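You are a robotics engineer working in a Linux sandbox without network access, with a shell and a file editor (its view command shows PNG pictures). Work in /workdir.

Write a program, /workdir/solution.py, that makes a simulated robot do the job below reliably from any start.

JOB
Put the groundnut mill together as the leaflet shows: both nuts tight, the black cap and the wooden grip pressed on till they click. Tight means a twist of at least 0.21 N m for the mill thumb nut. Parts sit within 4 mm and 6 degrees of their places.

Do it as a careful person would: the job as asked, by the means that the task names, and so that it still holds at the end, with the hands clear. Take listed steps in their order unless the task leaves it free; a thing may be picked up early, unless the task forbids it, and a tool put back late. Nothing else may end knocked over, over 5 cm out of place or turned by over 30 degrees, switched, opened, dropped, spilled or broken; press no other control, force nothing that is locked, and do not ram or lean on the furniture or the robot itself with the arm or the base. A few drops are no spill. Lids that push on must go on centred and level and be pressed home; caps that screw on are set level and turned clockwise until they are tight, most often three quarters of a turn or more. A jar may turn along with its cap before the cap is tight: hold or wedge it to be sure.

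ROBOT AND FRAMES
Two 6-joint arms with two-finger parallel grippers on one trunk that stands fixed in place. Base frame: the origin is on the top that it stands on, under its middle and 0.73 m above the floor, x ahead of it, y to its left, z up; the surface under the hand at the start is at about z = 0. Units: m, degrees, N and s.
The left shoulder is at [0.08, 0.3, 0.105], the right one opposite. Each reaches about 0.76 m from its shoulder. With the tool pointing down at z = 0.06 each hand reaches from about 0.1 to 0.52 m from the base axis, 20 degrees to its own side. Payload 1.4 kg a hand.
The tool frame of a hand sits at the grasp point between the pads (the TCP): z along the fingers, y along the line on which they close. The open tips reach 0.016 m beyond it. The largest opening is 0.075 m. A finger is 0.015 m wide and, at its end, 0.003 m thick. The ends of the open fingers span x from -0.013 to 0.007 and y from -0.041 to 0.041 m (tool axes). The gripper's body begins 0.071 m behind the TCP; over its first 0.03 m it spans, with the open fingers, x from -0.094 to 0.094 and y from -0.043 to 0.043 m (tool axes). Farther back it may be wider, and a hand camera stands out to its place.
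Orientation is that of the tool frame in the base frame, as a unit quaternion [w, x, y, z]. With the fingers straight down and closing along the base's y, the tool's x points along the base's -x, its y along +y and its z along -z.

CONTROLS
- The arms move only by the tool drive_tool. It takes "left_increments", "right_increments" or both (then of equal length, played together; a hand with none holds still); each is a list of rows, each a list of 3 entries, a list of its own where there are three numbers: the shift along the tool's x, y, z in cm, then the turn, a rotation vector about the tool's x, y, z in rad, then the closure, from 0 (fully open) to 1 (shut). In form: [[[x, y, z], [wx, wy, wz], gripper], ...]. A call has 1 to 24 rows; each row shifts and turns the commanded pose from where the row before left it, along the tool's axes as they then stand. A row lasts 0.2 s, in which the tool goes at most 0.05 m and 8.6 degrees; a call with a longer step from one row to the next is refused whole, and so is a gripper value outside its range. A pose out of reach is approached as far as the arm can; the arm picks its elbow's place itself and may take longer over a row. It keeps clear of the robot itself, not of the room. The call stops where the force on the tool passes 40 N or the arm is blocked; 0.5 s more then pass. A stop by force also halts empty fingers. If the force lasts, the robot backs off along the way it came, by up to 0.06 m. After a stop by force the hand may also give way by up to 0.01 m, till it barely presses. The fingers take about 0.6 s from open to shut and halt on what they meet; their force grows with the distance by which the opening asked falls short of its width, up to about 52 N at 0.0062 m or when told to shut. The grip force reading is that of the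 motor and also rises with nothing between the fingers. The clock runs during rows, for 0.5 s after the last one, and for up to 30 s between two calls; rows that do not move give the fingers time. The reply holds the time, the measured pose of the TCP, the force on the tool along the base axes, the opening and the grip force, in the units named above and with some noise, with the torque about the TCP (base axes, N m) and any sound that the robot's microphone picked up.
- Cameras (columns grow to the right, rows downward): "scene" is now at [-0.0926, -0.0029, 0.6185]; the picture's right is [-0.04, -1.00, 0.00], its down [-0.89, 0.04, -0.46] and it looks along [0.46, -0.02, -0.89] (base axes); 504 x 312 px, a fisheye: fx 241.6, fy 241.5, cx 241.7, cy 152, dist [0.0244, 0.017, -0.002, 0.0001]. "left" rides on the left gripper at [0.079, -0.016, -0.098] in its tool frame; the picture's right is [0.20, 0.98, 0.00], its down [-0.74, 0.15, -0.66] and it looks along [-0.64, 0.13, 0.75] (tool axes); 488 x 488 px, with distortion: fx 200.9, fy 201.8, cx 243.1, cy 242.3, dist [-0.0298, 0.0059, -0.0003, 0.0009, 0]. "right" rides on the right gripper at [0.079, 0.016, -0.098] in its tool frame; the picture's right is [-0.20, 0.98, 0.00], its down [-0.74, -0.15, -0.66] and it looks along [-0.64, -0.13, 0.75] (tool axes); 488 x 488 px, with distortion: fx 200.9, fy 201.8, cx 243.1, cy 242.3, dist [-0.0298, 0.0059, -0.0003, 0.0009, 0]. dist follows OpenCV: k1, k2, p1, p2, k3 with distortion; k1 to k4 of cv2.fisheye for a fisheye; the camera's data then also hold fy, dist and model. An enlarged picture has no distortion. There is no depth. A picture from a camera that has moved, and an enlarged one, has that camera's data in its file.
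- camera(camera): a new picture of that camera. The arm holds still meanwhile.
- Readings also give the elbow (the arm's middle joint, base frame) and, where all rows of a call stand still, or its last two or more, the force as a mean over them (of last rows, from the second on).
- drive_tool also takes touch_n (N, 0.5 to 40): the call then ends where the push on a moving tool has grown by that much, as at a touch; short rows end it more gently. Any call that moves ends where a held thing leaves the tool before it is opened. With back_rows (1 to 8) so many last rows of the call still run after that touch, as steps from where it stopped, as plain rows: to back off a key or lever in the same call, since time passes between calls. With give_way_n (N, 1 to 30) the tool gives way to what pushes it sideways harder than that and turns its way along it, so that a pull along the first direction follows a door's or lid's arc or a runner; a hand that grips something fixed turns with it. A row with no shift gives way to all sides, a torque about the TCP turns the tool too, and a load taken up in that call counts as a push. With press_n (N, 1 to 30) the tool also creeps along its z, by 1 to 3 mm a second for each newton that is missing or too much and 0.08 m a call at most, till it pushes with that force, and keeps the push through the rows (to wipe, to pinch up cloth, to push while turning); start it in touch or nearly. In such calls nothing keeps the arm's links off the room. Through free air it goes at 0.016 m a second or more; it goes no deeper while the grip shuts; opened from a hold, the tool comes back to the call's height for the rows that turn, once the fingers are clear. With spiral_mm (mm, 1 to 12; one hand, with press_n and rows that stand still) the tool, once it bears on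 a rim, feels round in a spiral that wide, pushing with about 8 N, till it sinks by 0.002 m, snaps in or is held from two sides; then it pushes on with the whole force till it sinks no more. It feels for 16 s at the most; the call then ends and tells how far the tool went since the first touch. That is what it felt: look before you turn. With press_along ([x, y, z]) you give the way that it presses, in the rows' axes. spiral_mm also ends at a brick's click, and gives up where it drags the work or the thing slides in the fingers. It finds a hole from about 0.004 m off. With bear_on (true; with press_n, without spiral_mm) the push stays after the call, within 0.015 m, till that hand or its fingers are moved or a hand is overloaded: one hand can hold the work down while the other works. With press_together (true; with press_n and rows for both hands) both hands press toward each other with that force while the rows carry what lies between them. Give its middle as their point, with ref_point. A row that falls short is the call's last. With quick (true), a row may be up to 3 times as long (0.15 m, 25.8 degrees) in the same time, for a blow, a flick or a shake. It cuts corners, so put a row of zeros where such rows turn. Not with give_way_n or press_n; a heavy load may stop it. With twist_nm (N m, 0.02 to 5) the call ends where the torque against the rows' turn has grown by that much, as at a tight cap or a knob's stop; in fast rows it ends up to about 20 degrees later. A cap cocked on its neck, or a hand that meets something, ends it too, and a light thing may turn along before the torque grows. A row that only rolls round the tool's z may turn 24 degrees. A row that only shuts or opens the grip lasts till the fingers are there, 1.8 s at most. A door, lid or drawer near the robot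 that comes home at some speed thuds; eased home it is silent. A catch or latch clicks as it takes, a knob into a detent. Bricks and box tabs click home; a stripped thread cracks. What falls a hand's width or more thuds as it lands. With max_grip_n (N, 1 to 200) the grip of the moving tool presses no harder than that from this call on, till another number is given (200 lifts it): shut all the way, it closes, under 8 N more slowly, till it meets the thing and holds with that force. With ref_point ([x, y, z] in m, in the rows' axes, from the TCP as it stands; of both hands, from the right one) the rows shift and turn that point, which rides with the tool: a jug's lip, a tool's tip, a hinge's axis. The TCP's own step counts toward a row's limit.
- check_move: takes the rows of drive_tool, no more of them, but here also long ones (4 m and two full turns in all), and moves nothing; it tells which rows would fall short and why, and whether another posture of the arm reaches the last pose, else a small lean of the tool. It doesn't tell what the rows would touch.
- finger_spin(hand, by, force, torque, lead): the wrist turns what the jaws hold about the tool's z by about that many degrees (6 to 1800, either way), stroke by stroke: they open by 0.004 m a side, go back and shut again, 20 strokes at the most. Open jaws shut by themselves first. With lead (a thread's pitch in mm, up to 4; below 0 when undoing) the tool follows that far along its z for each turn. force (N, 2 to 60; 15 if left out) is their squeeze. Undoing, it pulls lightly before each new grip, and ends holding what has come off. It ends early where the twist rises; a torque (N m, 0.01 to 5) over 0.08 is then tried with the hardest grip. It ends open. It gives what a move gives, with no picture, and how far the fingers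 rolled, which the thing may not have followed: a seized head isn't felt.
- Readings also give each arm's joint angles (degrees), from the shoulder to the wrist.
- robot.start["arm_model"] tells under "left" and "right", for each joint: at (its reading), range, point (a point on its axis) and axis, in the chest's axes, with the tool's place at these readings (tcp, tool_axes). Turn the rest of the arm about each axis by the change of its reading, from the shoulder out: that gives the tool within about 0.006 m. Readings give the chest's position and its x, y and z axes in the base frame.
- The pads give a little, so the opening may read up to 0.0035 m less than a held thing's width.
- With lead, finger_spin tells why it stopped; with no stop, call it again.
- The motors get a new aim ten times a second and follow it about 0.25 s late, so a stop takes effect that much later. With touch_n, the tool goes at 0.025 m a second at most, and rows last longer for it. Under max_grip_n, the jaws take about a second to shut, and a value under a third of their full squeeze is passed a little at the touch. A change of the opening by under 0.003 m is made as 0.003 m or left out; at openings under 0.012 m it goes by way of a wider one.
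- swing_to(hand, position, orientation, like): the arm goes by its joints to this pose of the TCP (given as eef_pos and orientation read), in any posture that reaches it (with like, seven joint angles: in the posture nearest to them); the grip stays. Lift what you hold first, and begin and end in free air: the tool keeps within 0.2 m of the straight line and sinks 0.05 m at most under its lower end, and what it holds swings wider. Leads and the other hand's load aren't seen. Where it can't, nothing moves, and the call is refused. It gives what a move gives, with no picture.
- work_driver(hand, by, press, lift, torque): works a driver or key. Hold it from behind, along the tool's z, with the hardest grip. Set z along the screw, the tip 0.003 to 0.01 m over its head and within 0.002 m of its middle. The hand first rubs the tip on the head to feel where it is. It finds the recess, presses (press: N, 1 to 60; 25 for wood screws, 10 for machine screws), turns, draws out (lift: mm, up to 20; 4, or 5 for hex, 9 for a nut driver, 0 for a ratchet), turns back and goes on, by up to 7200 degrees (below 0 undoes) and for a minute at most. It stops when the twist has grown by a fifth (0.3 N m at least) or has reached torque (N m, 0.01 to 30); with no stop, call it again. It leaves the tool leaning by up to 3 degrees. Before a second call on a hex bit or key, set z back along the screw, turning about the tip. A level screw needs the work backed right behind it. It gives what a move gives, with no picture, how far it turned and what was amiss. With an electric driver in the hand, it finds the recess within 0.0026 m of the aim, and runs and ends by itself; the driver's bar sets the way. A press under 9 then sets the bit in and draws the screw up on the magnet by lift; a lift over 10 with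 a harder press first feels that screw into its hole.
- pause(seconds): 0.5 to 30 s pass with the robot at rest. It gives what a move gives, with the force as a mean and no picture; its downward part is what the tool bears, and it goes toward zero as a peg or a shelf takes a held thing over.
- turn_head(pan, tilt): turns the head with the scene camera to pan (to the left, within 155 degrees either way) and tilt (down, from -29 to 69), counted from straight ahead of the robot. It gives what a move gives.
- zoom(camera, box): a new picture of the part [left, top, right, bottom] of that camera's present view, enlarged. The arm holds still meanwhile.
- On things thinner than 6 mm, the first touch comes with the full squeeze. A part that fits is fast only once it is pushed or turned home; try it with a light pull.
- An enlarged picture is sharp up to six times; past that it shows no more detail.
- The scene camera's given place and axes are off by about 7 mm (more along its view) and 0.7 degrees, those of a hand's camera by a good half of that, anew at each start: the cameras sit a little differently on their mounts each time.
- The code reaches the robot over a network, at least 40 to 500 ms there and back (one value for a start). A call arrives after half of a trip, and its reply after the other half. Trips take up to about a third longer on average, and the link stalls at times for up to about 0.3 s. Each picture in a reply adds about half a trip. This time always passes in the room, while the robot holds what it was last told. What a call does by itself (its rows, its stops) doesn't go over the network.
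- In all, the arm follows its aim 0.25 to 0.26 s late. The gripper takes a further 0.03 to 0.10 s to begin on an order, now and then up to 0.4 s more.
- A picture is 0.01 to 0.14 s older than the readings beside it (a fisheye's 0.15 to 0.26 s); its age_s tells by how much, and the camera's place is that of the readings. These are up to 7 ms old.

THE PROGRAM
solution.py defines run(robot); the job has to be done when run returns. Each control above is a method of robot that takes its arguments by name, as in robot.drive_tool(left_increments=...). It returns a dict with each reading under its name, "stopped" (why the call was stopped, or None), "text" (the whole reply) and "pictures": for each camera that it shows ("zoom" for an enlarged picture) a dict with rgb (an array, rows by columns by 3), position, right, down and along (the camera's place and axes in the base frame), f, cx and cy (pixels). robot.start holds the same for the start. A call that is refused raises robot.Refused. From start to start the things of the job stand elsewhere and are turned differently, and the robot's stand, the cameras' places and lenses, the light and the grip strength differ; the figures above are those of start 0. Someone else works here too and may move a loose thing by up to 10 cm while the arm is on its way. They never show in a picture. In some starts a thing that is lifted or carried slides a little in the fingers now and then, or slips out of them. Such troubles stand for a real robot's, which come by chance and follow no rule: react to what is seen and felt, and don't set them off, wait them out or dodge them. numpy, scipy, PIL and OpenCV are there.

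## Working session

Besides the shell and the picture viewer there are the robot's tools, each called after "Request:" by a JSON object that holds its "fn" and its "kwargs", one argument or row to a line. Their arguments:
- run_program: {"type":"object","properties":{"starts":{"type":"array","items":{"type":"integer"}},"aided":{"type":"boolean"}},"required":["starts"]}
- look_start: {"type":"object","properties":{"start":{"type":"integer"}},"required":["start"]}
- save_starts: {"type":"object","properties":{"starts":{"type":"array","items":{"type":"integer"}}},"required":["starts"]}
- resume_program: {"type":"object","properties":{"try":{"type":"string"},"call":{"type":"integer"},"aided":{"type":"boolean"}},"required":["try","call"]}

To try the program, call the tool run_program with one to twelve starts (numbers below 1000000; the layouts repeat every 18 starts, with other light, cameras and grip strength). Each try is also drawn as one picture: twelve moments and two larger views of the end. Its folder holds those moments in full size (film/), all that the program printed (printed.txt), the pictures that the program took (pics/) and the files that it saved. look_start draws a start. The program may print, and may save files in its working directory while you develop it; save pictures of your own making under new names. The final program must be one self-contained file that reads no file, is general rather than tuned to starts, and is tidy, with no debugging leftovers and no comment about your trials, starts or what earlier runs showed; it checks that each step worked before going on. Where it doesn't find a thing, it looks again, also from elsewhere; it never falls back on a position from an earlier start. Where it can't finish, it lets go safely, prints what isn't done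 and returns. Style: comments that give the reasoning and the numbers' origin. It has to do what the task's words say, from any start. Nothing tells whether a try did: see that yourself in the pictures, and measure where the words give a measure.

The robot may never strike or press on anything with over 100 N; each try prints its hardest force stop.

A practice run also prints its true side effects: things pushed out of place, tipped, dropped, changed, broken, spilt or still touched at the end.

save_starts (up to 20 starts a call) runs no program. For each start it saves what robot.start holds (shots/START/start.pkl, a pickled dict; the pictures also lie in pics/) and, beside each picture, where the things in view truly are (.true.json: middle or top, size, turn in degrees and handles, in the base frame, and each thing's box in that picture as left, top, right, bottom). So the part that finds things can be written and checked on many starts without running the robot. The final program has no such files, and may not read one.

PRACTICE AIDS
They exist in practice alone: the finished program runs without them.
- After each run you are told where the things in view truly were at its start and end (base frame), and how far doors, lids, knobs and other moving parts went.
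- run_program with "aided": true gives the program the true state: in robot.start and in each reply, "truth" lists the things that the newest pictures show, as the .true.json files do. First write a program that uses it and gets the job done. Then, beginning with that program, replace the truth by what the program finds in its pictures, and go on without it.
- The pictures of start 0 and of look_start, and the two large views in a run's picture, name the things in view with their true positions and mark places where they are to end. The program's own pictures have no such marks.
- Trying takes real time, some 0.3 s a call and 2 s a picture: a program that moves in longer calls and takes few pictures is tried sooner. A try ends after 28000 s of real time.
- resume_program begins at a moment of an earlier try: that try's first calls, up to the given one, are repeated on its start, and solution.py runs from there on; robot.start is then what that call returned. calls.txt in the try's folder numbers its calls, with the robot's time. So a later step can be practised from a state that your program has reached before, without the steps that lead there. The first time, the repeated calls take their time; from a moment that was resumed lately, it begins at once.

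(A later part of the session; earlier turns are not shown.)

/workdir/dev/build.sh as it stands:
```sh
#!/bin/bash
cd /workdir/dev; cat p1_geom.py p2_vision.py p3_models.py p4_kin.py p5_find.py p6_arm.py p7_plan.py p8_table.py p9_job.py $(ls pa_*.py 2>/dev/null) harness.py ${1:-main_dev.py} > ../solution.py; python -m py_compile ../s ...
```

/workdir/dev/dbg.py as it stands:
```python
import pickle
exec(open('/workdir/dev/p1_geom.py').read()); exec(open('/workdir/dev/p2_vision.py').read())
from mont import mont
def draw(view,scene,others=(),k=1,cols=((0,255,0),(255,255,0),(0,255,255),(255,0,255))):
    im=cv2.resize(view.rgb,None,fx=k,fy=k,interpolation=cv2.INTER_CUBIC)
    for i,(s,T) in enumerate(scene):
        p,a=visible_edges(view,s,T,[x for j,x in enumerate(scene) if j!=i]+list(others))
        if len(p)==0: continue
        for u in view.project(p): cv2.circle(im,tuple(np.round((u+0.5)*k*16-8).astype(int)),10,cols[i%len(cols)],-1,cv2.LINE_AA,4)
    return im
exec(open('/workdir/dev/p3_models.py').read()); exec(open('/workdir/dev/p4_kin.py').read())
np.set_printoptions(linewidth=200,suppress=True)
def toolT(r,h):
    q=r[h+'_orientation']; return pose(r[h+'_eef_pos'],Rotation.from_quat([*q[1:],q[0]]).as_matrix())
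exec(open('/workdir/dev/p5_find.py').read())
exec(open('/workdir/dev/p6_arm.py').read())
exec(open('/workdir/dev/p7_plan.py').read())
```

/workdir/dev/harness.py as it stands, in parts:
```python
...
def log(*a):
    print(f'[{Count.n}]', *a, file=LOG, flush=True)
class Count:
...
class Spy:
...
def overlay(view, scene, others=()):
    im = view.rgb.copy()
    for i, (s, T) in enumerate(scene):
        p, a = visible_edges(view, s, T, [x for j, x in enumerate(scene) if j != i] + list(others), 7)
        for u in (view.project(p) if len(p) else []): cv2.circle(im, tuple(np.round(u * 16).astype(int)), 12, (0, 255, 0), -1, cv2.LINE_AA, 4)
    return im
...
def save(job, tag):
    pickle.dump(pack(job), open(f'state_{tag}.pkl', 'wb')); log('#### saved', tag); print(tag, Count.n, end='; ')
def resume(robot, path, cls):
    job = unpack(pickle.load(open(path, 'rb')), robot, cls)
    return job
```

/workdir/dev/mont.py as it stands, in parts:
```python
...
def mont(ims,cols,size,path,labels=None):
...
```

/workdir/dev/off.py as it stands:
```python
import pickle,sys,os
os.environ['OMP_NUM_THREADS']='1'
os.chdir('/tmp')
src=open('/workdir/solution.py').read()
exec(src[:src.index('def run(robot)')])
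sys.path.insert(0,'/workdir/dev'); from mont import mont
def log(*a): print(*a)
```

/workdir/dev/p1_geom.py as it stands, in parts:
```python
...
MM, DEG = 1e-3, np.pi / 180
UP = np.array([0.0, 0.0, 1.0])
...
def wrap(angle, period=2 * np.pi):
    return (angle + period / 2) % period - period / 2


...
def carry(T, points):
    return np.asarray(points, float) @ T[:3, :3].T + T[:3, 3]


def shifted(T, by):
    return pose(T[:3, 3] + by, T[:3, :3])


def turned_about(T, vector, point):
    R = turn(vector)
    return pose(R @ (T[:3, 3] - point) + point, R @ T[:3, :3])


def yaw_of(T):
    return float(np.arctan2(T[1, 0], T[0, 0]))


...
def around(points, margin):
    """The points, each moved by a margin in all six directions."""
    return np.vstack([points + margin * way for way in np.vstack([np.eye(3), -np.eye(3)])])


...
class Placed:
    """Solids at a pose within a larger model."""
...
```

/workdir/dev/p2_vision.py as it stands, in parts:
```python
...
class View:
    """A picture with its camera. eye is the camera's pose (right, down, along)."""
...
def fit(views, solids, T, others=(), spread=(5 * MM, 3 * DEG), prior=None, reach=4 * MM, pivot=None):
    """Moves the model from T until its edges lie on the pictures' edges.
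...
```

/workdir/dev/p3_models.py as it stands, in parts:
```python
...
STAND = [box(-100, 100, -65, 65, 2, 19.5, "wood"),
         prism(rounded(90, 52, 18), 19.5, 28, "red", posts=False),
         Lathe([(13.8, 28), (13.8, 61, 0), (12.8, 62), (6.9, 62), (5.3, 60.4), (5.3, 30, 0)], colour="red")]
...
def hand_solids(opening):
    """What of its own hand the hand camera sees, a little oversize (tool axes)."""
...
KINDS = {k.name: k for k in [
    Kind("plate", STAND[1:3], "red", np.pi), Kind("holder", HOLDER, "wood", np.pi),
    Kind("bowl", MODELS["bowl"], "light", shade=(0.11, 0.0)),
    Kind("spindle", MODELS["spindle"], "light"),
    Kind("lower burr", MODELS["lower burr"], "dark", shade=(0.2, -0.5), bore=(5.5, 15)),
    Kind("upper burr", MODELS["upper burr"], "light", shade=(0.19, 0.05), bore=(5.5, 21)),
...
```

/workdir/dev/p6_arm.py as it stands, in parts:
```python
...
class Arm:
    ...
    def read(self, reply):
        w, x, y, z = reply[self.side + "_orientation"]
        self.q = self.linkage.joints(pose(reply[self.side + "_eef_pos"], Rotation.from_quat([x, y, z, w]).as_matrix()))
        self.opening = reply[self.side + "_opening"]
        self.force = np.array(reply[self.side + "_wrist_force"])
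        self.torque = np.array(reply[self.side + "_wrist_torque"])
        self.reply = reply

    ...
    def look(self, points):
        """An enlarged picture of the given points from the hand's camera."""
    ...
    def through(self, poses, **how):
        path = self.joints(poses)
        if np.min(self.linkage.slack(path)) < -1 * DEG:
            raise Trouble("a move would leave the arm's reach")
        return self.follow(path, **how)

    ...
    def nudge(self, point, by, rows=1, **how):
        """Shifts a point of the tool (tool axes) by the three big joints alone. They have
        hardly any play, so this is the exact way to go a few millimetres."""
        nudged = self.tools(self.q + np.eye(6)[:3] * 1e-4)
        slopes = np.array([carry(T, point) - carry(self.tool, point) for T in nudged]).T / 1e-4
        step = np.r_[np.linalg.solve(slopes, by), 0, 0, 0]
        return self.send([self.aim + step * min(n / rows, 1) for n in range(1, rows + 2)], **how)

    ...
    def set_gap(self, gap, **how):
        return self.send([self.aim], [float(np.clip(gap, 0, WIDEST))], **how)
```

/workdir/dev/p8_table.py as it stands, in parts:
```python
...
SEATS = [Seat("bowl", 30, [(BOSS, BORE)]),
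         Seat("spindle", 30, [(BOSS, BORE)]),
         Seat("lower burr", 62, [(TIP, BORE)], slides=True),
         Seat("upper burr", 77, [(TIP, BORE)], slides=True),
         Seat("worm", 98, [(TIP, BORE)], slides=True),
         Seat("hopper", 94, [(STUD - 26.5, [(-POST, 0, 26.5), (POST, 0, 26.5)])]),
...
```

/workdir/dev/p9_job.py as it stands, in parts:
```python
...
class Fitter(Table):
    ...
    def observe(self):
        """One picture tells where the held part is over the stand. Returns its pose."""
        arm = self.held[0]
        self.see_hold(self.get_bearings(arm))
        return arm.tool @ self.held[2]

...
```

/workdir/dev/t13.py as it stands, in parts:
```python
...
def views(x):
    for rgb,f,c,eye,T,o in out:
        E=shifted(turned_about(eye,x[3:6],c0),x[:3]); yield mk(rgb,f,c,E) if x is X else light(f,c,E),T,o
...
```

Request:
{"fn": "resume_program", "kwargs": {
  "try": "022_start0",
  "call": 292,
  "aided": true
}}

```text
start 0: the program ran to its end; ended at 458 s after 45 calls; force stops 0; side effects: ml nut1 is still touched; picture: runs/023_start0/film.png
truly, at the start (base frame, m): paste bowl middle [0.405, 0.283, 0.017], turned -98.0 degrees; mill spindle middle [0.418, -0.19, 0.1], turned -92.0 degrees; lower burr middle [0.153, -0.037, 0.008], turned 146.0 degrees; upper burr middle [0.243, -0.178, 0.011], turned -37.0 degrees; feed worm middle [0.384, -0.265, 0.017], turned 147.0 degrees; mill hopper middle [0.219, 0.271, 0.026], turned -176.0 degrees; bridge bar middle [0.127, 0.089, 0.007], turned 143.0 degrees; spacer collar middle [0.243, -0.285, 0.015], turned 36.0 degrees; mill crank middle [0.477, 0.083, 0.021], turned 99.0 degrees; mill thumb nut middle [0.346, -0.145, 0.01], turned -18.0 degrees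; mill thumb nut middle [0.45, -0.318, 0.01], turned 32.0 degrees; spindle cap middle [0.256, -0.098, 0.01], turned -14.0 degrees; crank grip middle [0.603, -0.266, 0.014], turned -25.0 degrees; little burner cap middle [0.425, -0.385, 0.008], turned -90.0 degrees; spindle holder middle [0.418, -0.19, 0.023], turned -92.0 degrees; burner crown middle [0.425, -0.48, 0.011], turned -90.0 degrees
truly, at the end (base frame, m): paste bowl middle [0.356, 0.021, 0.047], turned -138.0 degrees; mill spindle middle [0.355, 0.02, 0.124], turned -60.0 degrees; lower burr middle [0.355, 0.019, 0.07], turned 117.0 degrees; upper burr middle [0.355, 0.02, 0.088], turned -6.0 degrees; feed worm middle [0.355, 0.02, 0.115], turned 108.0 degrees; mill hopper middle [0.355, 0.019, 0.12], turned 90.0 degrees; bridge bar middle [0.356, 0.02, 0.153], turned 90.0 degrees; spacer collar middle [0.243, -0.285, 0.015], turned 36.0 degrees; mill thumb nut middle [0.346, -0.145, 0.01], turned -18.0 degrees; mill thumb nut middle [0.356, 0.092, 0.177], turned 61.0 degrees; spindle cap middle [0.256, -0.098, 0.01], turned -14.0 degrees; mill stand middle [0.356, 0.02, 0.089], turned -90.0 degrees; leaflet middle [0.634, 0.094, 0.133], turned -88.0 degrees; spindle holder middle [0.418, -0.19, 0.023], turned -92.0 degrees
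nut 329; nut2 337;
```

```bash
cd /workdir/dev; ./lg 023 0 327 "  drive|   sag|see_lean|^\[[0-9]*\] TRUE" | cut -c1-150; ./lg 023 328 999 "get_bear|see_hold"; ./pic 023 400 4 f0*sight_nut f032[5-9]_see_hold f033[37]_see_hold f0337_get
```

```text
[292] === TAKE nut right merit 0.91 at [ 451.63 -314.61 9.49] head 30 tilt 34 -> head 60 tilt 34 pt [ 0. 0. 13.] twist 0
[293] travel right q [51. 85. 58. 82. -4. 5.] t 2.4
[294] get_bearings stand sup 0.49 d [-0.19 -0.05 0.09] r [ 0.01 -0.04 -0. ]
[295] travel right q [ -7. 83. 102. 41. 23. -27.] t 3.1
[296] sight nut sup 0.41 d [-0.87 -0.15 0.61] r [-0.25 -0.02 -0.01]
[298] sight nut sup 0.36 d [-0.54 -1.47 -1.28] r [-0.2 0.04 -0.02]
[300] sight nut sup 0.39 d [-0.86 1.32 -1.11] r [-0.37 -0.11 0. ]
[306] see_hold nut sup 0.50 d [-0.49 -0.21 -0.54] r [-1. 0.57 0.69]
[307] travel right q [53. 61. 37. 76. 5. -2.] t 6.6
[308] get_bearings stand sup 0.49 d [2.86 0.57 1.3 ] r [0.11 0.61 0.45]
[308] get_bearings stand sup 0.50 d [ 0.03 -0.01 -0.06] r [ 0.01 -0.01 -0. ]
[308] see_hold nut sup 0.68 d [-0.52 -0.09 0.89] r [ 0.05 0.36 -0.03]
[308] OBS nut origin-stand [ -3.61 69.22 192.76] lean [-0.32 0.48] yaw 60.0 mid [353.1 90.86 202.26] TRUE [346, -145, 10] yaw -18 tilt 0 [356, 91, 201
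[309] get_bearings stand sup 0.51 d [-0.39 -0.26 -0.25] r [-0.25 0.14 -0.2 ]
[309] see_hold nut sup 0.67 d [-0.4 -0.11 0.54] r [-0.03 -0.04 0.02]
[309] OBS nut origin-stand [ -2.5 70.64 193.56] lean [-0.56 0.07] yaw 60.4 mid [354.17 92.21 203.06] TRUE [346, -145, 10] yaw -18 tilt 0 [357, 92, 202
[314] get_bearings stand sup 0.45 d [ 2.17 -1.8 0.78] r [ 0.25 -0.32 -0.19]
[314] see_hold nut sup 0.66 d [-0.22 -0.13 0.25] r [ 0.1 -0.08 -0.07]
[314] OBS nut origin-stand [ -1.66 75.6 179.74] lean [-0.16 -0.15] yaw 61.0 mid [355.06 97.14 189.24] TRUE [346, -145, 10] yaw -18 tilt 0 [357, 96, 18
[319] get_bearings stand sup 0.48 d [ 0.33 -0.47 -0.66] r [-0.24 0.27 -0.22]
[319] see_hold nut sup 0.70 d [-0.16 -0.06 0.23] r [ 0.05 -0.08 -0.04]
[319] OBS nut origin-stand [ 0.97 73.65 186.06] lean [-0.96 -0.98] yaw 60.8 mid [357.56 95.05 195.56] TRUE [346, -145, 10] yaw -18 tilt 0 [359, 94, 19
[324] get_bearings stand sup 0.47 d [-0.4 0.25 0.51] r [ 0.14 -0.35 0.11]
[324] see_hold nut sup 0.71 d [-0.17 0.04 0.16] r [ 0.04 0.15 -0.03]
[324] OBS nut origin-stand [ 1.17 73.17 179.25] lean [0.32 0.19] yaw 60.0 mid [357.98 94.76 188.75] TRUE [346, -145, 10] yaw -18 tilt 0 [360, 93, 187]
[328] drive r 2 [349.7 96.8 211.2] F [-2 -3 -4] M [-0.05 0.05 0.06] o 28.8 
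[328] sag [ 0.01 0.32 -0.24 -0.56 -0.53 0.6 ]
[329] OBS nut origin-stand [ 0.14 71.09 181.87] lean [1.14 0.15] yaw 60.0 mid [357.08 92.67 191.37] TRUE [346, -145, 10] yaw -18 tilt 0 [359, 92, 191] yaw 62 tilt 1
[329] #### saved nut
[330] drive r 3 [350.5 97.6 210.1] F [-5 -7 -6] M [0.02 0.02 0.1 ] o 28.8 
[330] sag [ 0.01 -0.08 -0.31 -0.08 -0.47 0.56]
[331] OBS nut origin-stand [ 0.78 72.17 182.19] lean [ 0.9 -0.12] yaw 59.9 mid [357.68 93.71 191.68] TRUE [346, -145, 10] yaw -18 tilt 0 [359, 92, 190] yaw 62 tilt 1
[332] drive r 3 [350.3 97. 206.3] F [-6 -8 -6] M [ 0.01 -0.03 0.02] o 28.8 
[332] sag [ 0.05 -0.18 -0.18 -0.33 -0.47 0.47]
[333] OBS nut origin-stand [ -0.01 71.81 178.55] lean [0.51 0.13] yaw 59.9 mid [356.83 93.4 188.05] TRUE [346, -145, 10] yaw -18 tilt 0 [359, 92, 187] yaw 62 tilt 2
[334] drive r 3 [349.2 97.4 203.9] F [-8 -8 -1] M [-0.04 -0.04 0.02] o 28.8 
[334] sag [-0.03 -0.43 -0.08 -0.41 -0.57 0.22]
[335] OBS nut origin-stand [ -1.01 71.85 177.25] lean [0.81 0.32] yaw 59.8 mid [355.88 93.47 186.75] TRUE [346, -145, 10] yaw -18 tilt 0 [357, 92, 185] yaw 62 tilt 2
[336] drive r 3 [348.8 96.6 196. ] F [-6 -6 -4] M [ 0.01 -0.2 0.04] o 28.8 
[336] sag [ 0.01 -0.14 -0.06 -0.82 -0.66 0.3 ]
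[337] OBS nut origin-stand [ -2.48 71.19 169.22] lean [-0.29 0.32] yaw 60.1 mid [354.23 92.8 178.71] TRUE [346, -145, 10] yaw -18 tilt 0 [356, 92, 177] yaw 61 tilt 0
[337] #### saved nut2
7
```

View /tmp/m.png

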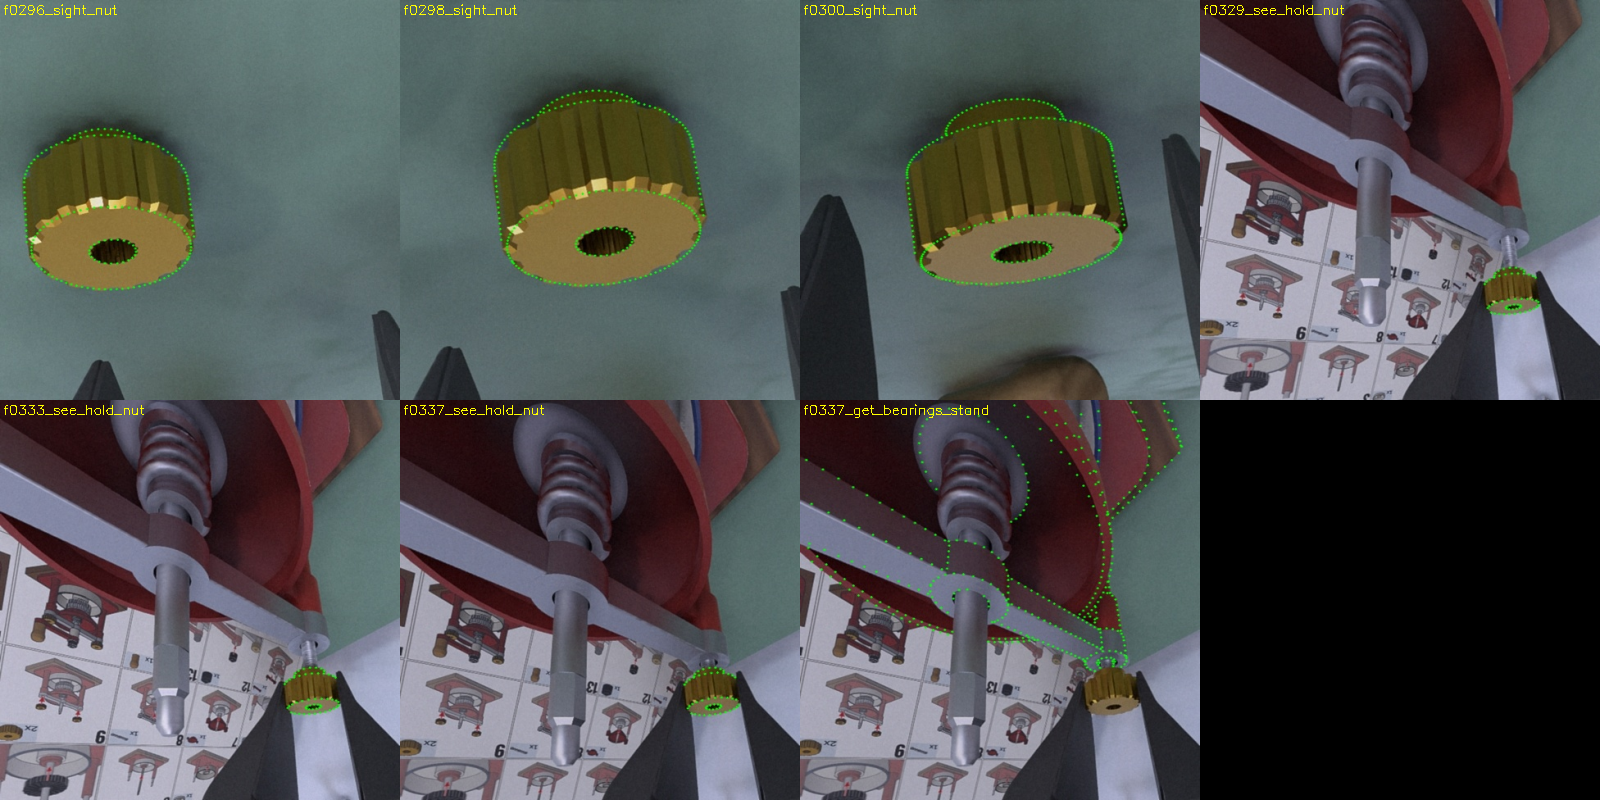

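```bash
cd /workdir/dev; cat > main_x.py <<'E'
def run(robot):
    robot = Spy(robot)
    try:
        job = resume(robot, '/workdir/runs/023_start0/state_nut2.pkl', Fitter)
        arm, part, hold = job.held
        def tr():
            arm.look(around(carry(arm.tool @ hold, part.kind.corners), 0.03))
            log('  NUT', [(np.round(np.array(t['centre']) * 1000, 1), t['yaw'], t['tilt']) for t in Count.truth if t['name'] == 'mill thumb nut' and t['centre'][2] > 0.1], [(np.round(np.array(t['centre']) * 1000, 1), t['yaw']) for t in Count.truth if t['name'] == 'mill stand'])
        for k in range(2):
            arm.nudge(job.held[2][:3, 3], -4 * MM * UP, 2); tr()
        T = job.observe()
        tool, centre = arm.tool, T[:3, 3]
        def swivel(a, b, **how):
            n = int(abs(b - a) / 7) + 1
            return arm.through([turned_about(tool, UP * x * DEG, centre) for x in np.linspace(a, b, n + 1)[1:]], **how)
        at = 0
        for k in range(8):
            stopped = swivel(at, -45, twist_nm=0.3); tr()
            if stopped: break
            arm.set_gap(0.042)
            swivel(-45, 25); at = 25
            arm.set_gap(0)
        save(job, 'nut3')
    except Exception:
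        log(traceback.format_exc()); print(traceback.format_exc()[-400:])
E
./build.sh main_x.py
```

```text
(no output)
```

Request:
{"fn": "resume_program", "kwargs": {
  "try": "023_start0",
  "call": 337,
  "aided": true
}}

```text
start 0: the program ran to its end; ended at 531 s after 45 calls; force stops 0; side effects: ml nut1 is still touched; picture: runs/024_start0/film.png
truly, at the start (base frame, m): paste bowl middle [0.405, 0.283, 0.017], turned -98.0 degrees; mill spindle middle [0.418, -0.19, 0.1], turned -92.0 degrees; lower burr middle [0.153, -0.037, 0.008], turned 146.0 degrees; upper burr middle [0.243, -0.178, 0.011], turned -37.0 degrees; feed worm middle [0.384, -0.265, 0.017], turned 147.0 degrees; mill hopper middle [0.219, 0.271, 0.026], turned -176.0 degrees; bridge bar middle [0.127, 0.089, 0.007], turned 143.0 degrees; spacer collar middle [0.243, -0.285, 0.015], turned 36.0 degrees; mill crank middle [0.477, 0.083, 0.021], turned 99.0 degrees; mill thumb nut middle [0.346, -0.145, 0.01], turned -18.0 degrees; mill thumb nut middle [0.45, -0.318, 0.01], turned 32.0 degrees; spindle cap middle [0.256, -0.098, 0.01], turned -14.0 degrees; crank grip middle [0.603, -0.266, 0.014], turned -25.0 degrees; little burner cap middle [0.425, -0.385, 0.008], turned -90.0 degrees; spindle holder middle [0.418, -0.19, 0.023], turned -92.0 degrees; burner crown middle [0.425, -0.48, 0.011], turned -90.0 degrees
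truly, at the end (base frame, m): paste bowl middle [0.356, 0.021, 0.047], turned -138.0 degrees; mill spindle middle [0.355, 0.02, 0.124], turned -60.0 degrees; lower burr middle [0.355, 0.019, 0.07], turned 117.0 degrees; upper burr middle [0.355, 0.02, 0.088], turned -6.0 degrees; feed worm middle [0.355, 0.02, 0.115], turned 108.0 degrees; mill hopper middle [0.355, 0.019, 0.12], turned 90.0 degrees; bridge bar middle [0.356, 0.02, 0.153], turned 89.0 degrees; mill crank middle [0.477, 0.083, 0.021], turned 99.0 degrees; mill thumb nut middle [0.346, -0.145, 0.01], turned -18.0 degrees; mill thumb nut middle [0.356, 0.092, 0.175], turned -99.0 degrees; spindle cap middle [0.256, -0.098, 0.01], turned -14.0 degrees; mill stand middle [0.356, 0.02, 0.089], turned -90.0 degrees; leaflet middle [0.634, 0.094, 0.133], turned -88.0 degrees; spindle holder middle [0.418, -0.19, 0.023], turned -92.0 degrees
nut3 382;
```

```bash
cd /workdir/dev; W=250 ./lg 024 0 999 "get_bear|see_hold|  sag" | sed 's/array//g'
```

```text
[338] drive r 3 [348.3 96.8 195.2] F [-1 -1 8] M [-0.18 -0.1 -0.02] o 28.8 
[339] NUT [(([356., 92., 177.]), 61.0, 0)] [(([356., 20., 89.]), -90.0)]
[340] drive r 3 [348.9 96.5 194.5] F [ 0 -1 14] M [-0.3 0.01 0. ] o 28.8 
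[341] NUT [(([356., 92., 177.]), 61.0, 0)] [(([356., 20., 89.]), -90.0)]
[342] OBS nut origin-stand [ -2.22 71.35 169.06] lean [-0.96 0.32] yaw 60.1 mid [354.38 92.96 178.56] TRUE [346, -145, 10] yaw -18 tilt 0 [356, 92, 177] yaw 61 tilt 0
[343] drive r 8 {'twist_nm': 0.3} [345.5 102.7 192.4] F [1 2 9] M [0.15 0.3 0.12] o 28.8 
[344] NUT [(([356., 92., 177.]), 17.0, 0)] [(([356., 20., 89.]), -90.0)]
[345] drive r 1 [345.8 98.5 186.4] F [3 6 4] M [-0.03 0.11 -0.02] o 41.8 
[346] drive r 13 [355.2 99. 196.7] F [-8 -7 -6] M [ 0. -0.06 -0.08] o 41.8 
[347] drive r 1 [351.9 98.6 196.2] F [-8 -7 -1] M [ 0. -0.24 -0.07] o 27.3 
[348] drive r 13 {'twist_nm': 0.3} [348.1 103.9 194.5] F [ -3 -10 -4] M [0.43 0.33 0.14] o 27.1 
[349] NUT [(([356., 92., 177.]), -54.0, 0)] [(([356., 20., 89.]), -90.0)]
[350] drive r 1 [349.5 102.1 194.5] F [4 7 4] M [0.07 0. 0.01] o 42.0 
[351] drive r 13 [352.4 95.9 198.4] F [-8 -7 -6] M [ 0.04 -0.03 -0.08] o 42.0 
[352] drive r 1 [351.4 95.3 198. ] F [-6 -6 0] M [-0.06 -0.32 -0.11] o 29.0 
[353] drive r 13 {'twist_nm': 0.3} [345.5 102.5 194.9] F [-5 -9 0] M [0.06 0.11 0.12] o 28.8 
[354] NUT [(([356., 92., 176.]), -125.0, 0)] [(([356., 20., 89.]), -90.0)]
[355] drive r 1 [348.4 102.1 194.4] F [ -5 -11 -7] M [0.09 0.02 0.08] o 41.8 
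[356] drive r 13 [352. 96. 195.] F [-8 -8 -6] M [ 0.03 -0.07 -0.1 ] o 41.8 
[357] drive r 1 [351.1 96.1 195. ] F [5 5 8] M [-0.24 -0.29 -0.12] o 27.5 
[358] drive r 13 {'twist_nm': 0.3} [345.2 103.3 192.9] F [ -4 -10 -1] M [0.06 0.3 0.13] o 27.3 
[359] NUT [(([356., 92., 176.]), 171.0, 0)] [(([356., 20., 89.]), -90.0)]
[360] drive r 1 [348.3 101.8 195.4] F [-4 -9 -6] M [ 0.07 -0.02 0.05] o 42.2 
[361] drive r 13 [352.5 96.3 196. ] F [-8 -7 -6] M [ 0. -0.05 -0.06] o 42.2 
[362] drive r 1 [351.3 96.2 195.7] F [-7 -6 1] M [-0.02 -0.21 -0.12] o 29.3 
[363] drive r 13 {'twist_nm': 0.3} [345.3 103.2 193.4] F [ -5 -10 -1] M [0.18 0.14 0.14] o 28.8 
[364] NUT [(([356., 92., 176.]), 99.0, 0)] [(([356., 20., 89.]), -90.0)]
[365] drive r 1 [347.4 101. 194.1] F [2 4 3] M [0.01 0.05 0.05] o 41.8 
[366] drive r 13 [352.4 97.7 196.7] F [-7 -8 -5] M [ 0.01 -0.06 -0.06] o 41.8 
[367] drive r 1 [351.3 96.4 196.1] F [-9 -7 1] M [ 0.1 -0.36 -0.12] o 27.3 
[368] drive r 13 {'twist_nm': 0.3} [345.5 103.1 194.5] F [ -4 -10 0] M [0.23 0.15 0.1 ] o 27.3 
[369] NUT [(([356., 92., 176.]), 35.0, 0)] [(([356., 20., 89.]), -90.0)]
[370] drive r 1 [346.9 102.2 194.8] F [2 1 3] M [0.09 0.05 0.06] o 42.2 
[371] drive r 13 [353.1 97.2 193.6] F [-4 -4 -4] M [ 0.04 -0.04 -0.06] o 42.2 
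[372] drive r 1 [351.5 97. 194.7] F [4 6 8] M [-0.23 -0.2 -0.09] o 29.0 
[373] drive r 13 {'twist_nm': 0.3} [346.4 103.2 193.3] F [4 6 5] M [0.16 0.16 0.11] o 28.8 
[374] NUT [(([356., 92., 175.]), -37.0, 0)] [(([356., 20., 89.]), -90.0)]
[375] drive r 1 [348.8 101. 193. ] F [2 4 2] M [0.03 0.01 0.05] o 41.8 
[376] drive r 13 [352.6 97.1 198. ] F [-4 -2 -2] M [-0.02 -0.1 -0.1 ] o 41.8 
[377] drive r 1 [351.6 96.3 197.7] F [-10 -7 -2] M [ 0.03 -0.39 -0.14] o 27.3 
[378] drive r 13 {'twist_nm': 0.3} [345.4 103.4 195. ] F [ -4 -10 0] M [0.18 0.26 0.11] o 27.1 
[379] NUT [(([356., 92., 175.]), -99.0, 0)] [(([356., 20., 89.]), -90.0)]
[380] drive r 1 [346.2 100.5 191.1] F [6 9 5] M [0. 0.08 0.02] o 42.0 
[381] drive r 13 [354.2 98.8 198.8] F [1 3 3] M [ 0. -0.07 -0.06] o 42.0 
[382] drive r 1 [351.6 97.8 196.2] F [-9 -8 -5] M [ 0.12 -0.2 -0.04] o 29.0 
[382] #### saved nut3
```

```bash
cd /workdir/dev; python - <<'E'
s=open('main_x.py').read()
a=s.index('        for k in range(2):'); b=s.index('        save(job')
s=s[:a]+'''        T = job.observe()
        tool, centre = arm.tool, T[:3, 3]
        def swivel(a, b, z, **how):
            n = int(abs(b - a) / 7) + 1
            return arm.through([shifted(turned_about(tool, UP * x * DEG, centre), -z * UP) for x in np.linspace(a, b, n + 1)[1:]], **how)
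        stops = 0
        for k in range(26):
            z = min(k * 0.27, 5) * MM
            stopped = swivel(0, -70, z, twist_nm=0.3 + 0.15 * stops); log(arm.reply['text'][-300:] if stopped else '')
            if stopped or k > 13: tr()
            stops += bool(stopped)
            if stops == 4: break
            now = wrap(yaw_of(arm.tool @ hold) - yaw_of(tool @ hold)) / DEG
            arm.set_gap(0.042)
            swivel(now, 0, z)
            arm.set_gap(0)
'''+s[b:]
s=s.replace("023_start0/state_nut2","024_start0/state_nut3").replace("save(job, 'nut3')","save(job, 'nut4')")
open('main_x.py','w').write(s)
E
./build.sh main_x.py
```

```text
(no output)
```

Request:
{"fn": "resume_program", "kwargs": {
  "try": "024_start0",
  "call": 382,
  "aided": true
}}

```text
start 0: the program ran to its end; ended at 754 s after 117 calls; force stops 0; side effects: ml nut1 is still touched; picture: runs/025_start0/film.png
truly, at the start (base frame, m): paste bowl middle [0.405, 0.283, 0.017], turned -98.0 degrees; mill spindle middle [0.418, -0.19, 0.1], turned -92.0 degrees; lower burr middle [0.153, -0.037, 0.008], turned 146.0 degrees; upper burr middle [0.243, -0.178, 0.011], turned -37.0 degrees; feed worm middle [0.384, -0.265, 0.017], turned 147.0 degrees; mill hopper middle [0.219, 0.271, 0.026], turned -176.0 degrees; bridge bar middle [0.127, 0.089, 0.007], turned 143.0 degrees; spacer collar middle [0.243, -0.285, 0.015], turned 36.0 degrees; mill crank middle [0.477, 0.083, 0.021], turned 99.0 degrees; mill thumb nut middle [0.346, -0.145, 0.01], turned -18.0 degrees; mill thumb nut middle [0.45, -0.318, 0.01], turned 32.0 degrees; spindle cap middle [0.256, -0.098, 0.01], turned -14.0 degrees; crank grip middle [0.603, -0.266, 0.014], turned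 -25.0 degrees; little burner cap middle [0.425, -0.385, 0.008], turned -90.0 degrees; spindle holder middle [0.418, -0.19, 0.023], turned -92.0 degrees; burner crown middle [0.425, -0.48, 0.011], turned -90.0 degrees
truly, at the end (base frame, m): paste bowl middle [0.356, 0.021, 0.047], turned -138.0 degrees; mill spindle middle [0.355, 0.02, 0.124], turned -60.0 degrees; lower burr middle [0.355, 0.019, 0.07], turned 117.0 degrees; upper burr middle [0.355, 0.02, 0.088], turned -6.0 degrees; feed worm middle [0.355, 0.02, 0.115], turned 108.0 degrees; mill hopper middle [0.355, 0.019, 0.12], turned 90.0 degrees; bridge bar middle [0.356, 0.02, 0.153], turned 89.0 degrees; mill thumb nut middle [0.346, -0.145, 0.01], turned -18.0 degrees; mill thumb nut middle [0.356, 0.092, 0.169], turned 42.0 degrees; spindle cap middle [0.256, -0.098, 0.01], turned -14.0 degrees; mill stand middle [0.356, 0.02, 0.089], turned -90.0 degrees; leaflet middle [0.634, 0.094, 0.133], turned -88.0 degrees; spindle holder middle [0.418, -0.19, 0.023], turned -92.0 degrees
nut4 499;
```

```bash
cd /workdir/dev; grep -E "twist_nm|NUT|^[a-z]" ../runs/025_start0/log.txt | grep -v "^right_\|^left_\|^chest\|^head" | sed 's/array//g; s/  */ /g' | cut -c1-260
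```

```text
[384] drive r 13 {'twist_nm': 0.3} [347.2 103.5 194.6] F [ -3 -10 -5] M [0.17 0.1 0.12] o 28.8 
[388] drive r 13 {'twist_nm': 0.3} [347.6 104. 195.9] F [ -4 -12 -1] M [0.39 0.07 0.08] o 27.1 
[392] drive r 13 {'twist_nm': 0.3} [347.9 104. 194. ] F [ -3 -11 -4] M [0.25 0.13 0.11] o 28.8 
[396] drive r 13 {'twist_nm': 0.3} [350. 104.3 197.6] F [4 6 6] M [0.15 0.19 0.13] o 26.8 
[400] drive r 13 {'twist_nm': 0.3} [347.6 104.3 193.8] F [ -4 -11 -2] M [0.27 0.09 0.11] o 28.8 
[404] drive r 13 {'twist_nm': 0.3} [347.8 104. 195.2] F [ -3 -10 0] M [0.17 0.3 0.12] o 27.1 
[408] drive r 13 {'twist_nm': 0.3} [347.7 104.3 193.4] F [ -3 -10 -4] M [0.29 0.04 0.1 ] o 28.8 
[412] drive r 13 {'twist_nm': 0.3} [348.7 104.5 195.3] F [ -3 -10 -2] M [0.09 0.19 0.13] o 26.8 
[416] drive r 13 {'twist_nm': 0.3} [348.6 104.4 194.5] F [-1 -8 -5] M [0.23 0.07 0.09] o 28.8 
[420] drive r 13 {'twist_nm': 0.3} [347. 104.1 192.6] F [ -3 -11 -3] M [ 0.51 -0.01 0.11] o 27.3 
[424] drive r 13 {'twist_nm': 0.3} [348.6 104.2 193.9] F [-1 -5 -1] M [0.23 0.06 0.14] o 28.8 
[428] drive r 13 {'twist_nm': 0.3} [348.5 104.4 191.4] F [ -2 -11 -7] M [ 0.36 -0.13 0.12] o 26.8 
[432] drive r 13 {'twist_nm': 0.3} [348. 104.6 192.2] F [ -2 -10 -3] M [0.25 0.11 0.09] o 28.8 
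[436] drive r 13 {'twist_nm': 0.3} [349.1 104.6 195. ] F [2 0 7] M [0.2 0.22 0.12] o 26.8 
[440] drive r 13 {'twist_nm': 0.3} [348.9 104.3 192.4] F [ -3 -10 -1] M [0.2 0.1 0.15] o 28.8 
[441] NUT [(([356., 92., 172.]), -38.0, 0)] [(([356., 20., 89.]), -90.0)]
[445] drive r 13 {'twist_nm': 0.3} [346.8 103.8 191.9] F [ 0 -5 0] M [0.1 0.23 0.09] o 27.3 
[446] NUT [(([356., 92., 171.]), -99.0, 0)] [(([356., 20., 89.]), -90.0)]
[450] drive r 13 {'twist_nm': 0.3} [347.3 104.4 190. ] F [ -2 -12 -11] M [0.31 0.09 0.1 ] o 28.8 
[451] NUT [(([356., 92., 171.]), -172.0, 0)] [(([356., 20., 89.]), -90.0)]
[455] drive r 13 {'twist_nm': 0.3} [351.1 104.6 194.3] F [ 1 -3 0] M [0.34 0.17 0.13] o 26.6 
[456] NUT [(([356., 92., 171.]), 125.0, 0)] [(([356., 20., 89.]), -90.0)]
[460] drive r 13 {'twist_nm': 0.3} [347.7 104.1 190.8] F [ -3 -10 -4] M [0.24 0.07 0.12] o 28.6 
[461] NUT [(([356., 92., 171.]), 50.0, 0)] [(([356., 20., 89.]), -90.0)]
[465] drive r 13 {'twist_nm': 0.3} [348.4 104.1 192.6] F [ -4 -10 -1] M [0.16 0.26 0.15] o 26.8 
[466] NUT [(([356., 92., 170.]), -9.0, 0)] [(([356., 20., 89.]), -90.0)]
[470] drive r 13 {'twist_nm': 0.3} [348.6 104.4 190.4] F [ -4 -12 -4] M [0.35 0.11 0.13] o 28.8 
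[471] NUT [(([356., 92., 170.]), -81.0, 0)] [(([356., 20., 89.]), -90.0)]
[475] drive r 13 {'twist_nm': 0.3} [348.4 104.2 191.9] F [-3 -8 -1] M [0.34 0.04 0.08] o 26.8 
[476] NUT [(([356., 92., 170.]), -144.0, 0)] [(([356., 20., 89.]), -90.0)]
[480] drive r 13 {'twist_nm': 0.3} [348.6 104.6 189.8] F [ -2 -10 -11] M [0.27 0.08 0.09] o 28.8 
[481] NUT [(([356., 92., 170.]), 144.0, 0)] [(([356., 20., 89.]), -90.0)]
[485] drive r 13 {'twist_nm': 0.3} [347.3 103.9 190.9] F [ -3 -11 -3] M [0.17 0.28 0.1 ] o 27.1 
[486] NUT [(([356., 92., 170.]), 81.0, 0)] [(([356., 20., 89.]), -90.0)]
[490] drive r 13 {'twist_nm': 0.3} [350.6 101.6 192.6] F [-7 -7 -2] M [ 0.05 -0.07 -0.29] o 28.8 stopped in row 7 (right hand): the torque grew by the amount asked; the commanded pose is now the measured one 
stopped in row 7 (right hand): the torque grew by the amount asked; the commanded pose is now the measured one
[491] NUT [(([356., 92., 169.]), 51.0, 0)] [(([356., 20., 89.]), -90.0)]
[495] drive r 13 {'twist_nm': 0.44999999999999996} [349.5 98.1 192. ] F [-8 -6 -3] M [-0.03 -0.14 -0.57] o 27.3 stopped in row 6 (right hand): the torque grew by the amount asked; the commanded pose is now the measured one 
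stopped in row 6 (right hand): the torque grew by the amount asked; the commanded pose is now the measured one
[496] NUT [(([356., 92., 169.]), 41.0, 0)] [(([356., 20., 89.]), -90.0)]
```

```bash
cd /workdir/dev; cat pfit.py
ls -la ../runs/02[0234]_start0/views.pkl
```

```text
exec(open('/workdir/dev/dbg.py').read())
def alledges(solids,eye,steps):
    f=[]
    for s,st in zip(solids,steps): f+=s.edges(eye,st)
    return np.vstack([p for p,_ in f]),np.vstack([d for _,d in f])
def pfit(groups,build,D,keys,wins=(6,4,3,2,1.5,1.2,1.2,1.2),sig=3.0,spread=(0.02,0.1)):
    """groups: list of [views,T,others]"""
    D=dict(D); D0=dict(D); nk=len(keys); ng=len(groups); T0=[g[1].copy() for g in groups]
    for w in wins:
        rows=[]
        for gi,(views,T,others) in enumerate(groups):
            for v in views:
                bld=(lambda D:build(D,v.arg)) if hasattr(v,'arg') else build; solids=bld(D)
                eye=v.eye[:3,3]; le=carry(inverse(T),eye)
                steps=[4*length(s.hull().mean(0)-le)/v.focal[0] for s in solids]
                P,A=alledges(solids,le,steps); Pw=carry(T,P); Aw=A@T[:3,:3].T
                keep=v.inside(v.project(Pw),3)&(first_hit([(solids,T)]+others,eye,unit(Pw-eye))>np.linalg.norm(Pw-eye,axis=1)-0.7*MM)
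                if hasattr(v,'arg'):
                    side=unit(np.cross(Aw,Pw-eye))*0.3*MM
                    keep&=np.isinf(first_hit([(solids,T)],eye,unit(Pw+side-eye)))|np.isinf(first_hit([(solids,T)],eye,unit(Pw-side-eye)))
                    keep&=(P[:,2]>-0.05)&((P[:,2]>-0.03)|(P[:,0]>0))
                if keep.sum()<5: continue
                px,tg,nm=edge_normals(v,Pw[keep],Aw[keep]); S,O=edge_profiles(v,px,tg,nm,int(2*w+2))
                sl=np.stack([np.sum((v.project(Pw[keep]+1e-4*e)-px)*nm,1)/1e-4 for e in np.eye(3)],1)
                J=np.zeros((keep.sum(),nk+6*ng)); J[:,nk+6*gi:nk+6*gi+6]=np.hstack([sl,np.cross(Pw[keep]-T[:3,3],sl)])
                for ki,k in enumerate(keys):
                    for e in (1e-3,-1e-3):
                        P2,_=alledges(bld({**D,k:D[k]+e}),le,steps)
                        if len(P2)==len(P): J[:,ki]=np.sum(((P2-P)[keep]@T[:3,:3].T)/e*sl,1); break
                rows.append((J,S,O))
        st=np.diag(1/np.r_[[sig]*nk,([spread[0]]*3+[spread[1]]*3)*ng]**2)
        away=np.r_[[D[k]-D0[k] for k in keys],np.concatenate([np.r_[g[1][:3,3]-t[:3,3],turn_of(g[1]@inverse(t))] for g,t in zip(groups,T0)])]
        x=np.zeros(nk+6*ng)
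        for _ in range(6):
            H=st.copy(); g=-st@(away+x); sup=[]
            for J,S,O in rows:
                m=O-(J@x)[:,None]; p=S*np.exp(-.5*(m/w)**2); t=p.sum(1)+.15
                H+=J.T@(J*(p.sum(1)/t/(4+w*w))[:,None]); g+=J.T@((p*m).sum(1)/t/(4+w*w)); sup.append(p.max(1).mean())
            x+=np.linalg.solve(H,g)
        for ki,k in enumerate(keys): D[k]+=x[ki]
        for gi,g in enumerate(groups):
            d=x[nk+6*gi:nk+6*gi+6]; g[1]=shifted(turned_about(g[1],d[3:],g[1][:3,3]),d[:3])
    C=np.sqrt(np.diag(np.linalg.inv(H)))
    print(' '.join(f'{k}={D[k]:.2f}({C[i]:.2f})' for i,k in enumerate(keys)), 'support',np.round(sup,2))
    return D
-rw-r--r-- 1 agent agent 38627190 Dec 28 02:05 ../runs/020_start0/views.pkl
-rw-r--r-- 1 agent agent 18164345 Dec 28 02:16 ../runs/022_start0/views.pkl
-rw-r--r-- 1 agent agent  9861187 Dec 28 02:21 ../runs/023_start0/views.pkl
-rw-r--r-- 1 agent agent   759193 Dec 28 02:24 ../runs/024_start0/views.pkl
```

```bash
cd /workdir/dev; cat > vw.py <<'E'
exec(open('/workdir/dev/off.py').read())
def load(run):
    import glob
    f=open(glob.glob(f'/workdir/runs/{run}*/views.pkl')[0],'rb'); out=[]
    while True:
        try: d=pickle.load(f)
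        except EOFError: return out
        out.append(d)
def mk(d):
    rgb=cv2.imdecode(d['png'],1); E=d['eye']
    return View(dict(rgb=rgb,f=d['focal'][0],fy=d['focal'][1],cx=d['centre'][0],cy=d['centre'][1],right=E[:3,0],down=E[:3,1],along=E[:3,2],position=E[:3,3]))
def oth(d,drop=()):
    return [((KINDS[n].solids if n in KINDS else STAND) if isinstance(n,str) else hand_solids(n),X) for n,X in d['others'] if n not in drop]
E
cat > t24.py <<'E'
exec(open('/workdir/dev/vw.py').read())
ims=[]
for run,n in (('023',294),('022',292),('020',201),('022',280)):
    d=[d for d in load(run) if d['n']==n and d['who']=='get_bearings'][-1]; v=mk(d)
    k={'023':7,'022':7 if n==292 else 6,'020':5}[run]
    mill=STAND+[Placed(KINDS[s.name].solids,s.place) for s in SEATS[:k] if s.name in('bowl','hopper','bridge')]
    o=oth(d,('bowl','hopper') if n!=292 else ('bowl','hopper','bridge'))
    T,s,_=fit([v],mill,d['T'],o,(0.01,3*DEG)); print(s,v.rgb.shape)
    ims.append(overlay(v,[(mill,T)],o))
mont(ims,2,760,'/tmp/m.png',['']*4)
E
python t24.py
```

```text
Traceback (most recent call last):
  File "/workdir/dev/t24.py", line 8, in <module>
    T,s,_=fit([v],mill,d['T'],o,(0.01,3*DEG)); print(s,v.rgb.shape)
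          ~~~^^^^^^^^^^^^^^^^^^^^^^^^^^^^^^^^
  File "<string>", line 1777, in fit
  File "<string>", line 1772, in caller
AttributeError: 'NoneType' object has no attribute 'f_code'
```

View /tmp/m.png

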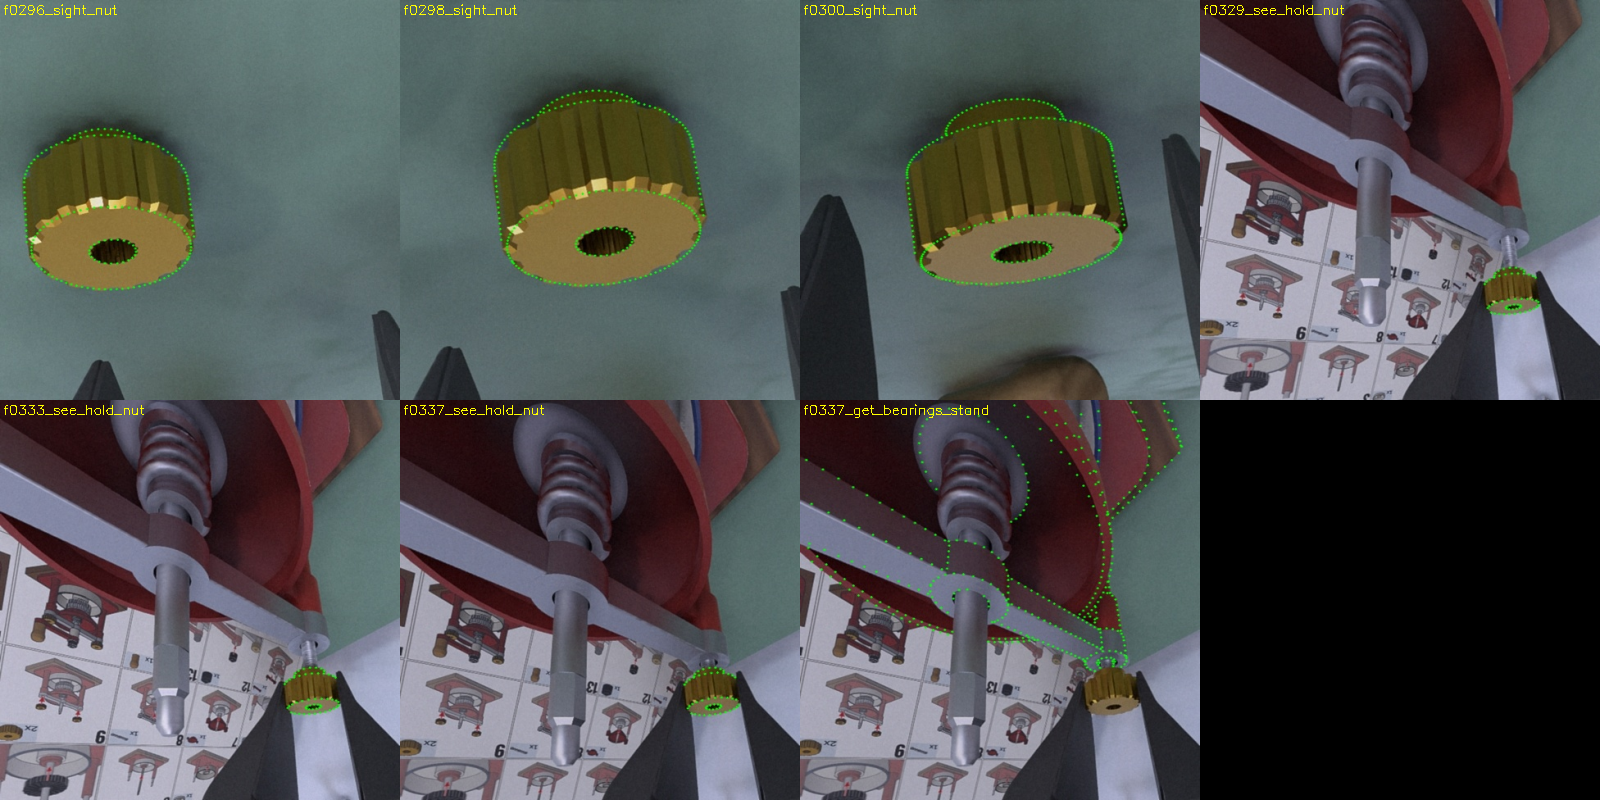

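```bash
cd /workdir/dev; echo "fit=_fit; locate=_locate" >> off.py; python t24.py
```

```text
0.48508597088580274 (488, 488, 3)
0.48454287951158553 (488, 488, 3)
0.6216654061550265 (488, 488, 3)
0.5155401461966607 (488, 488, 3)
```

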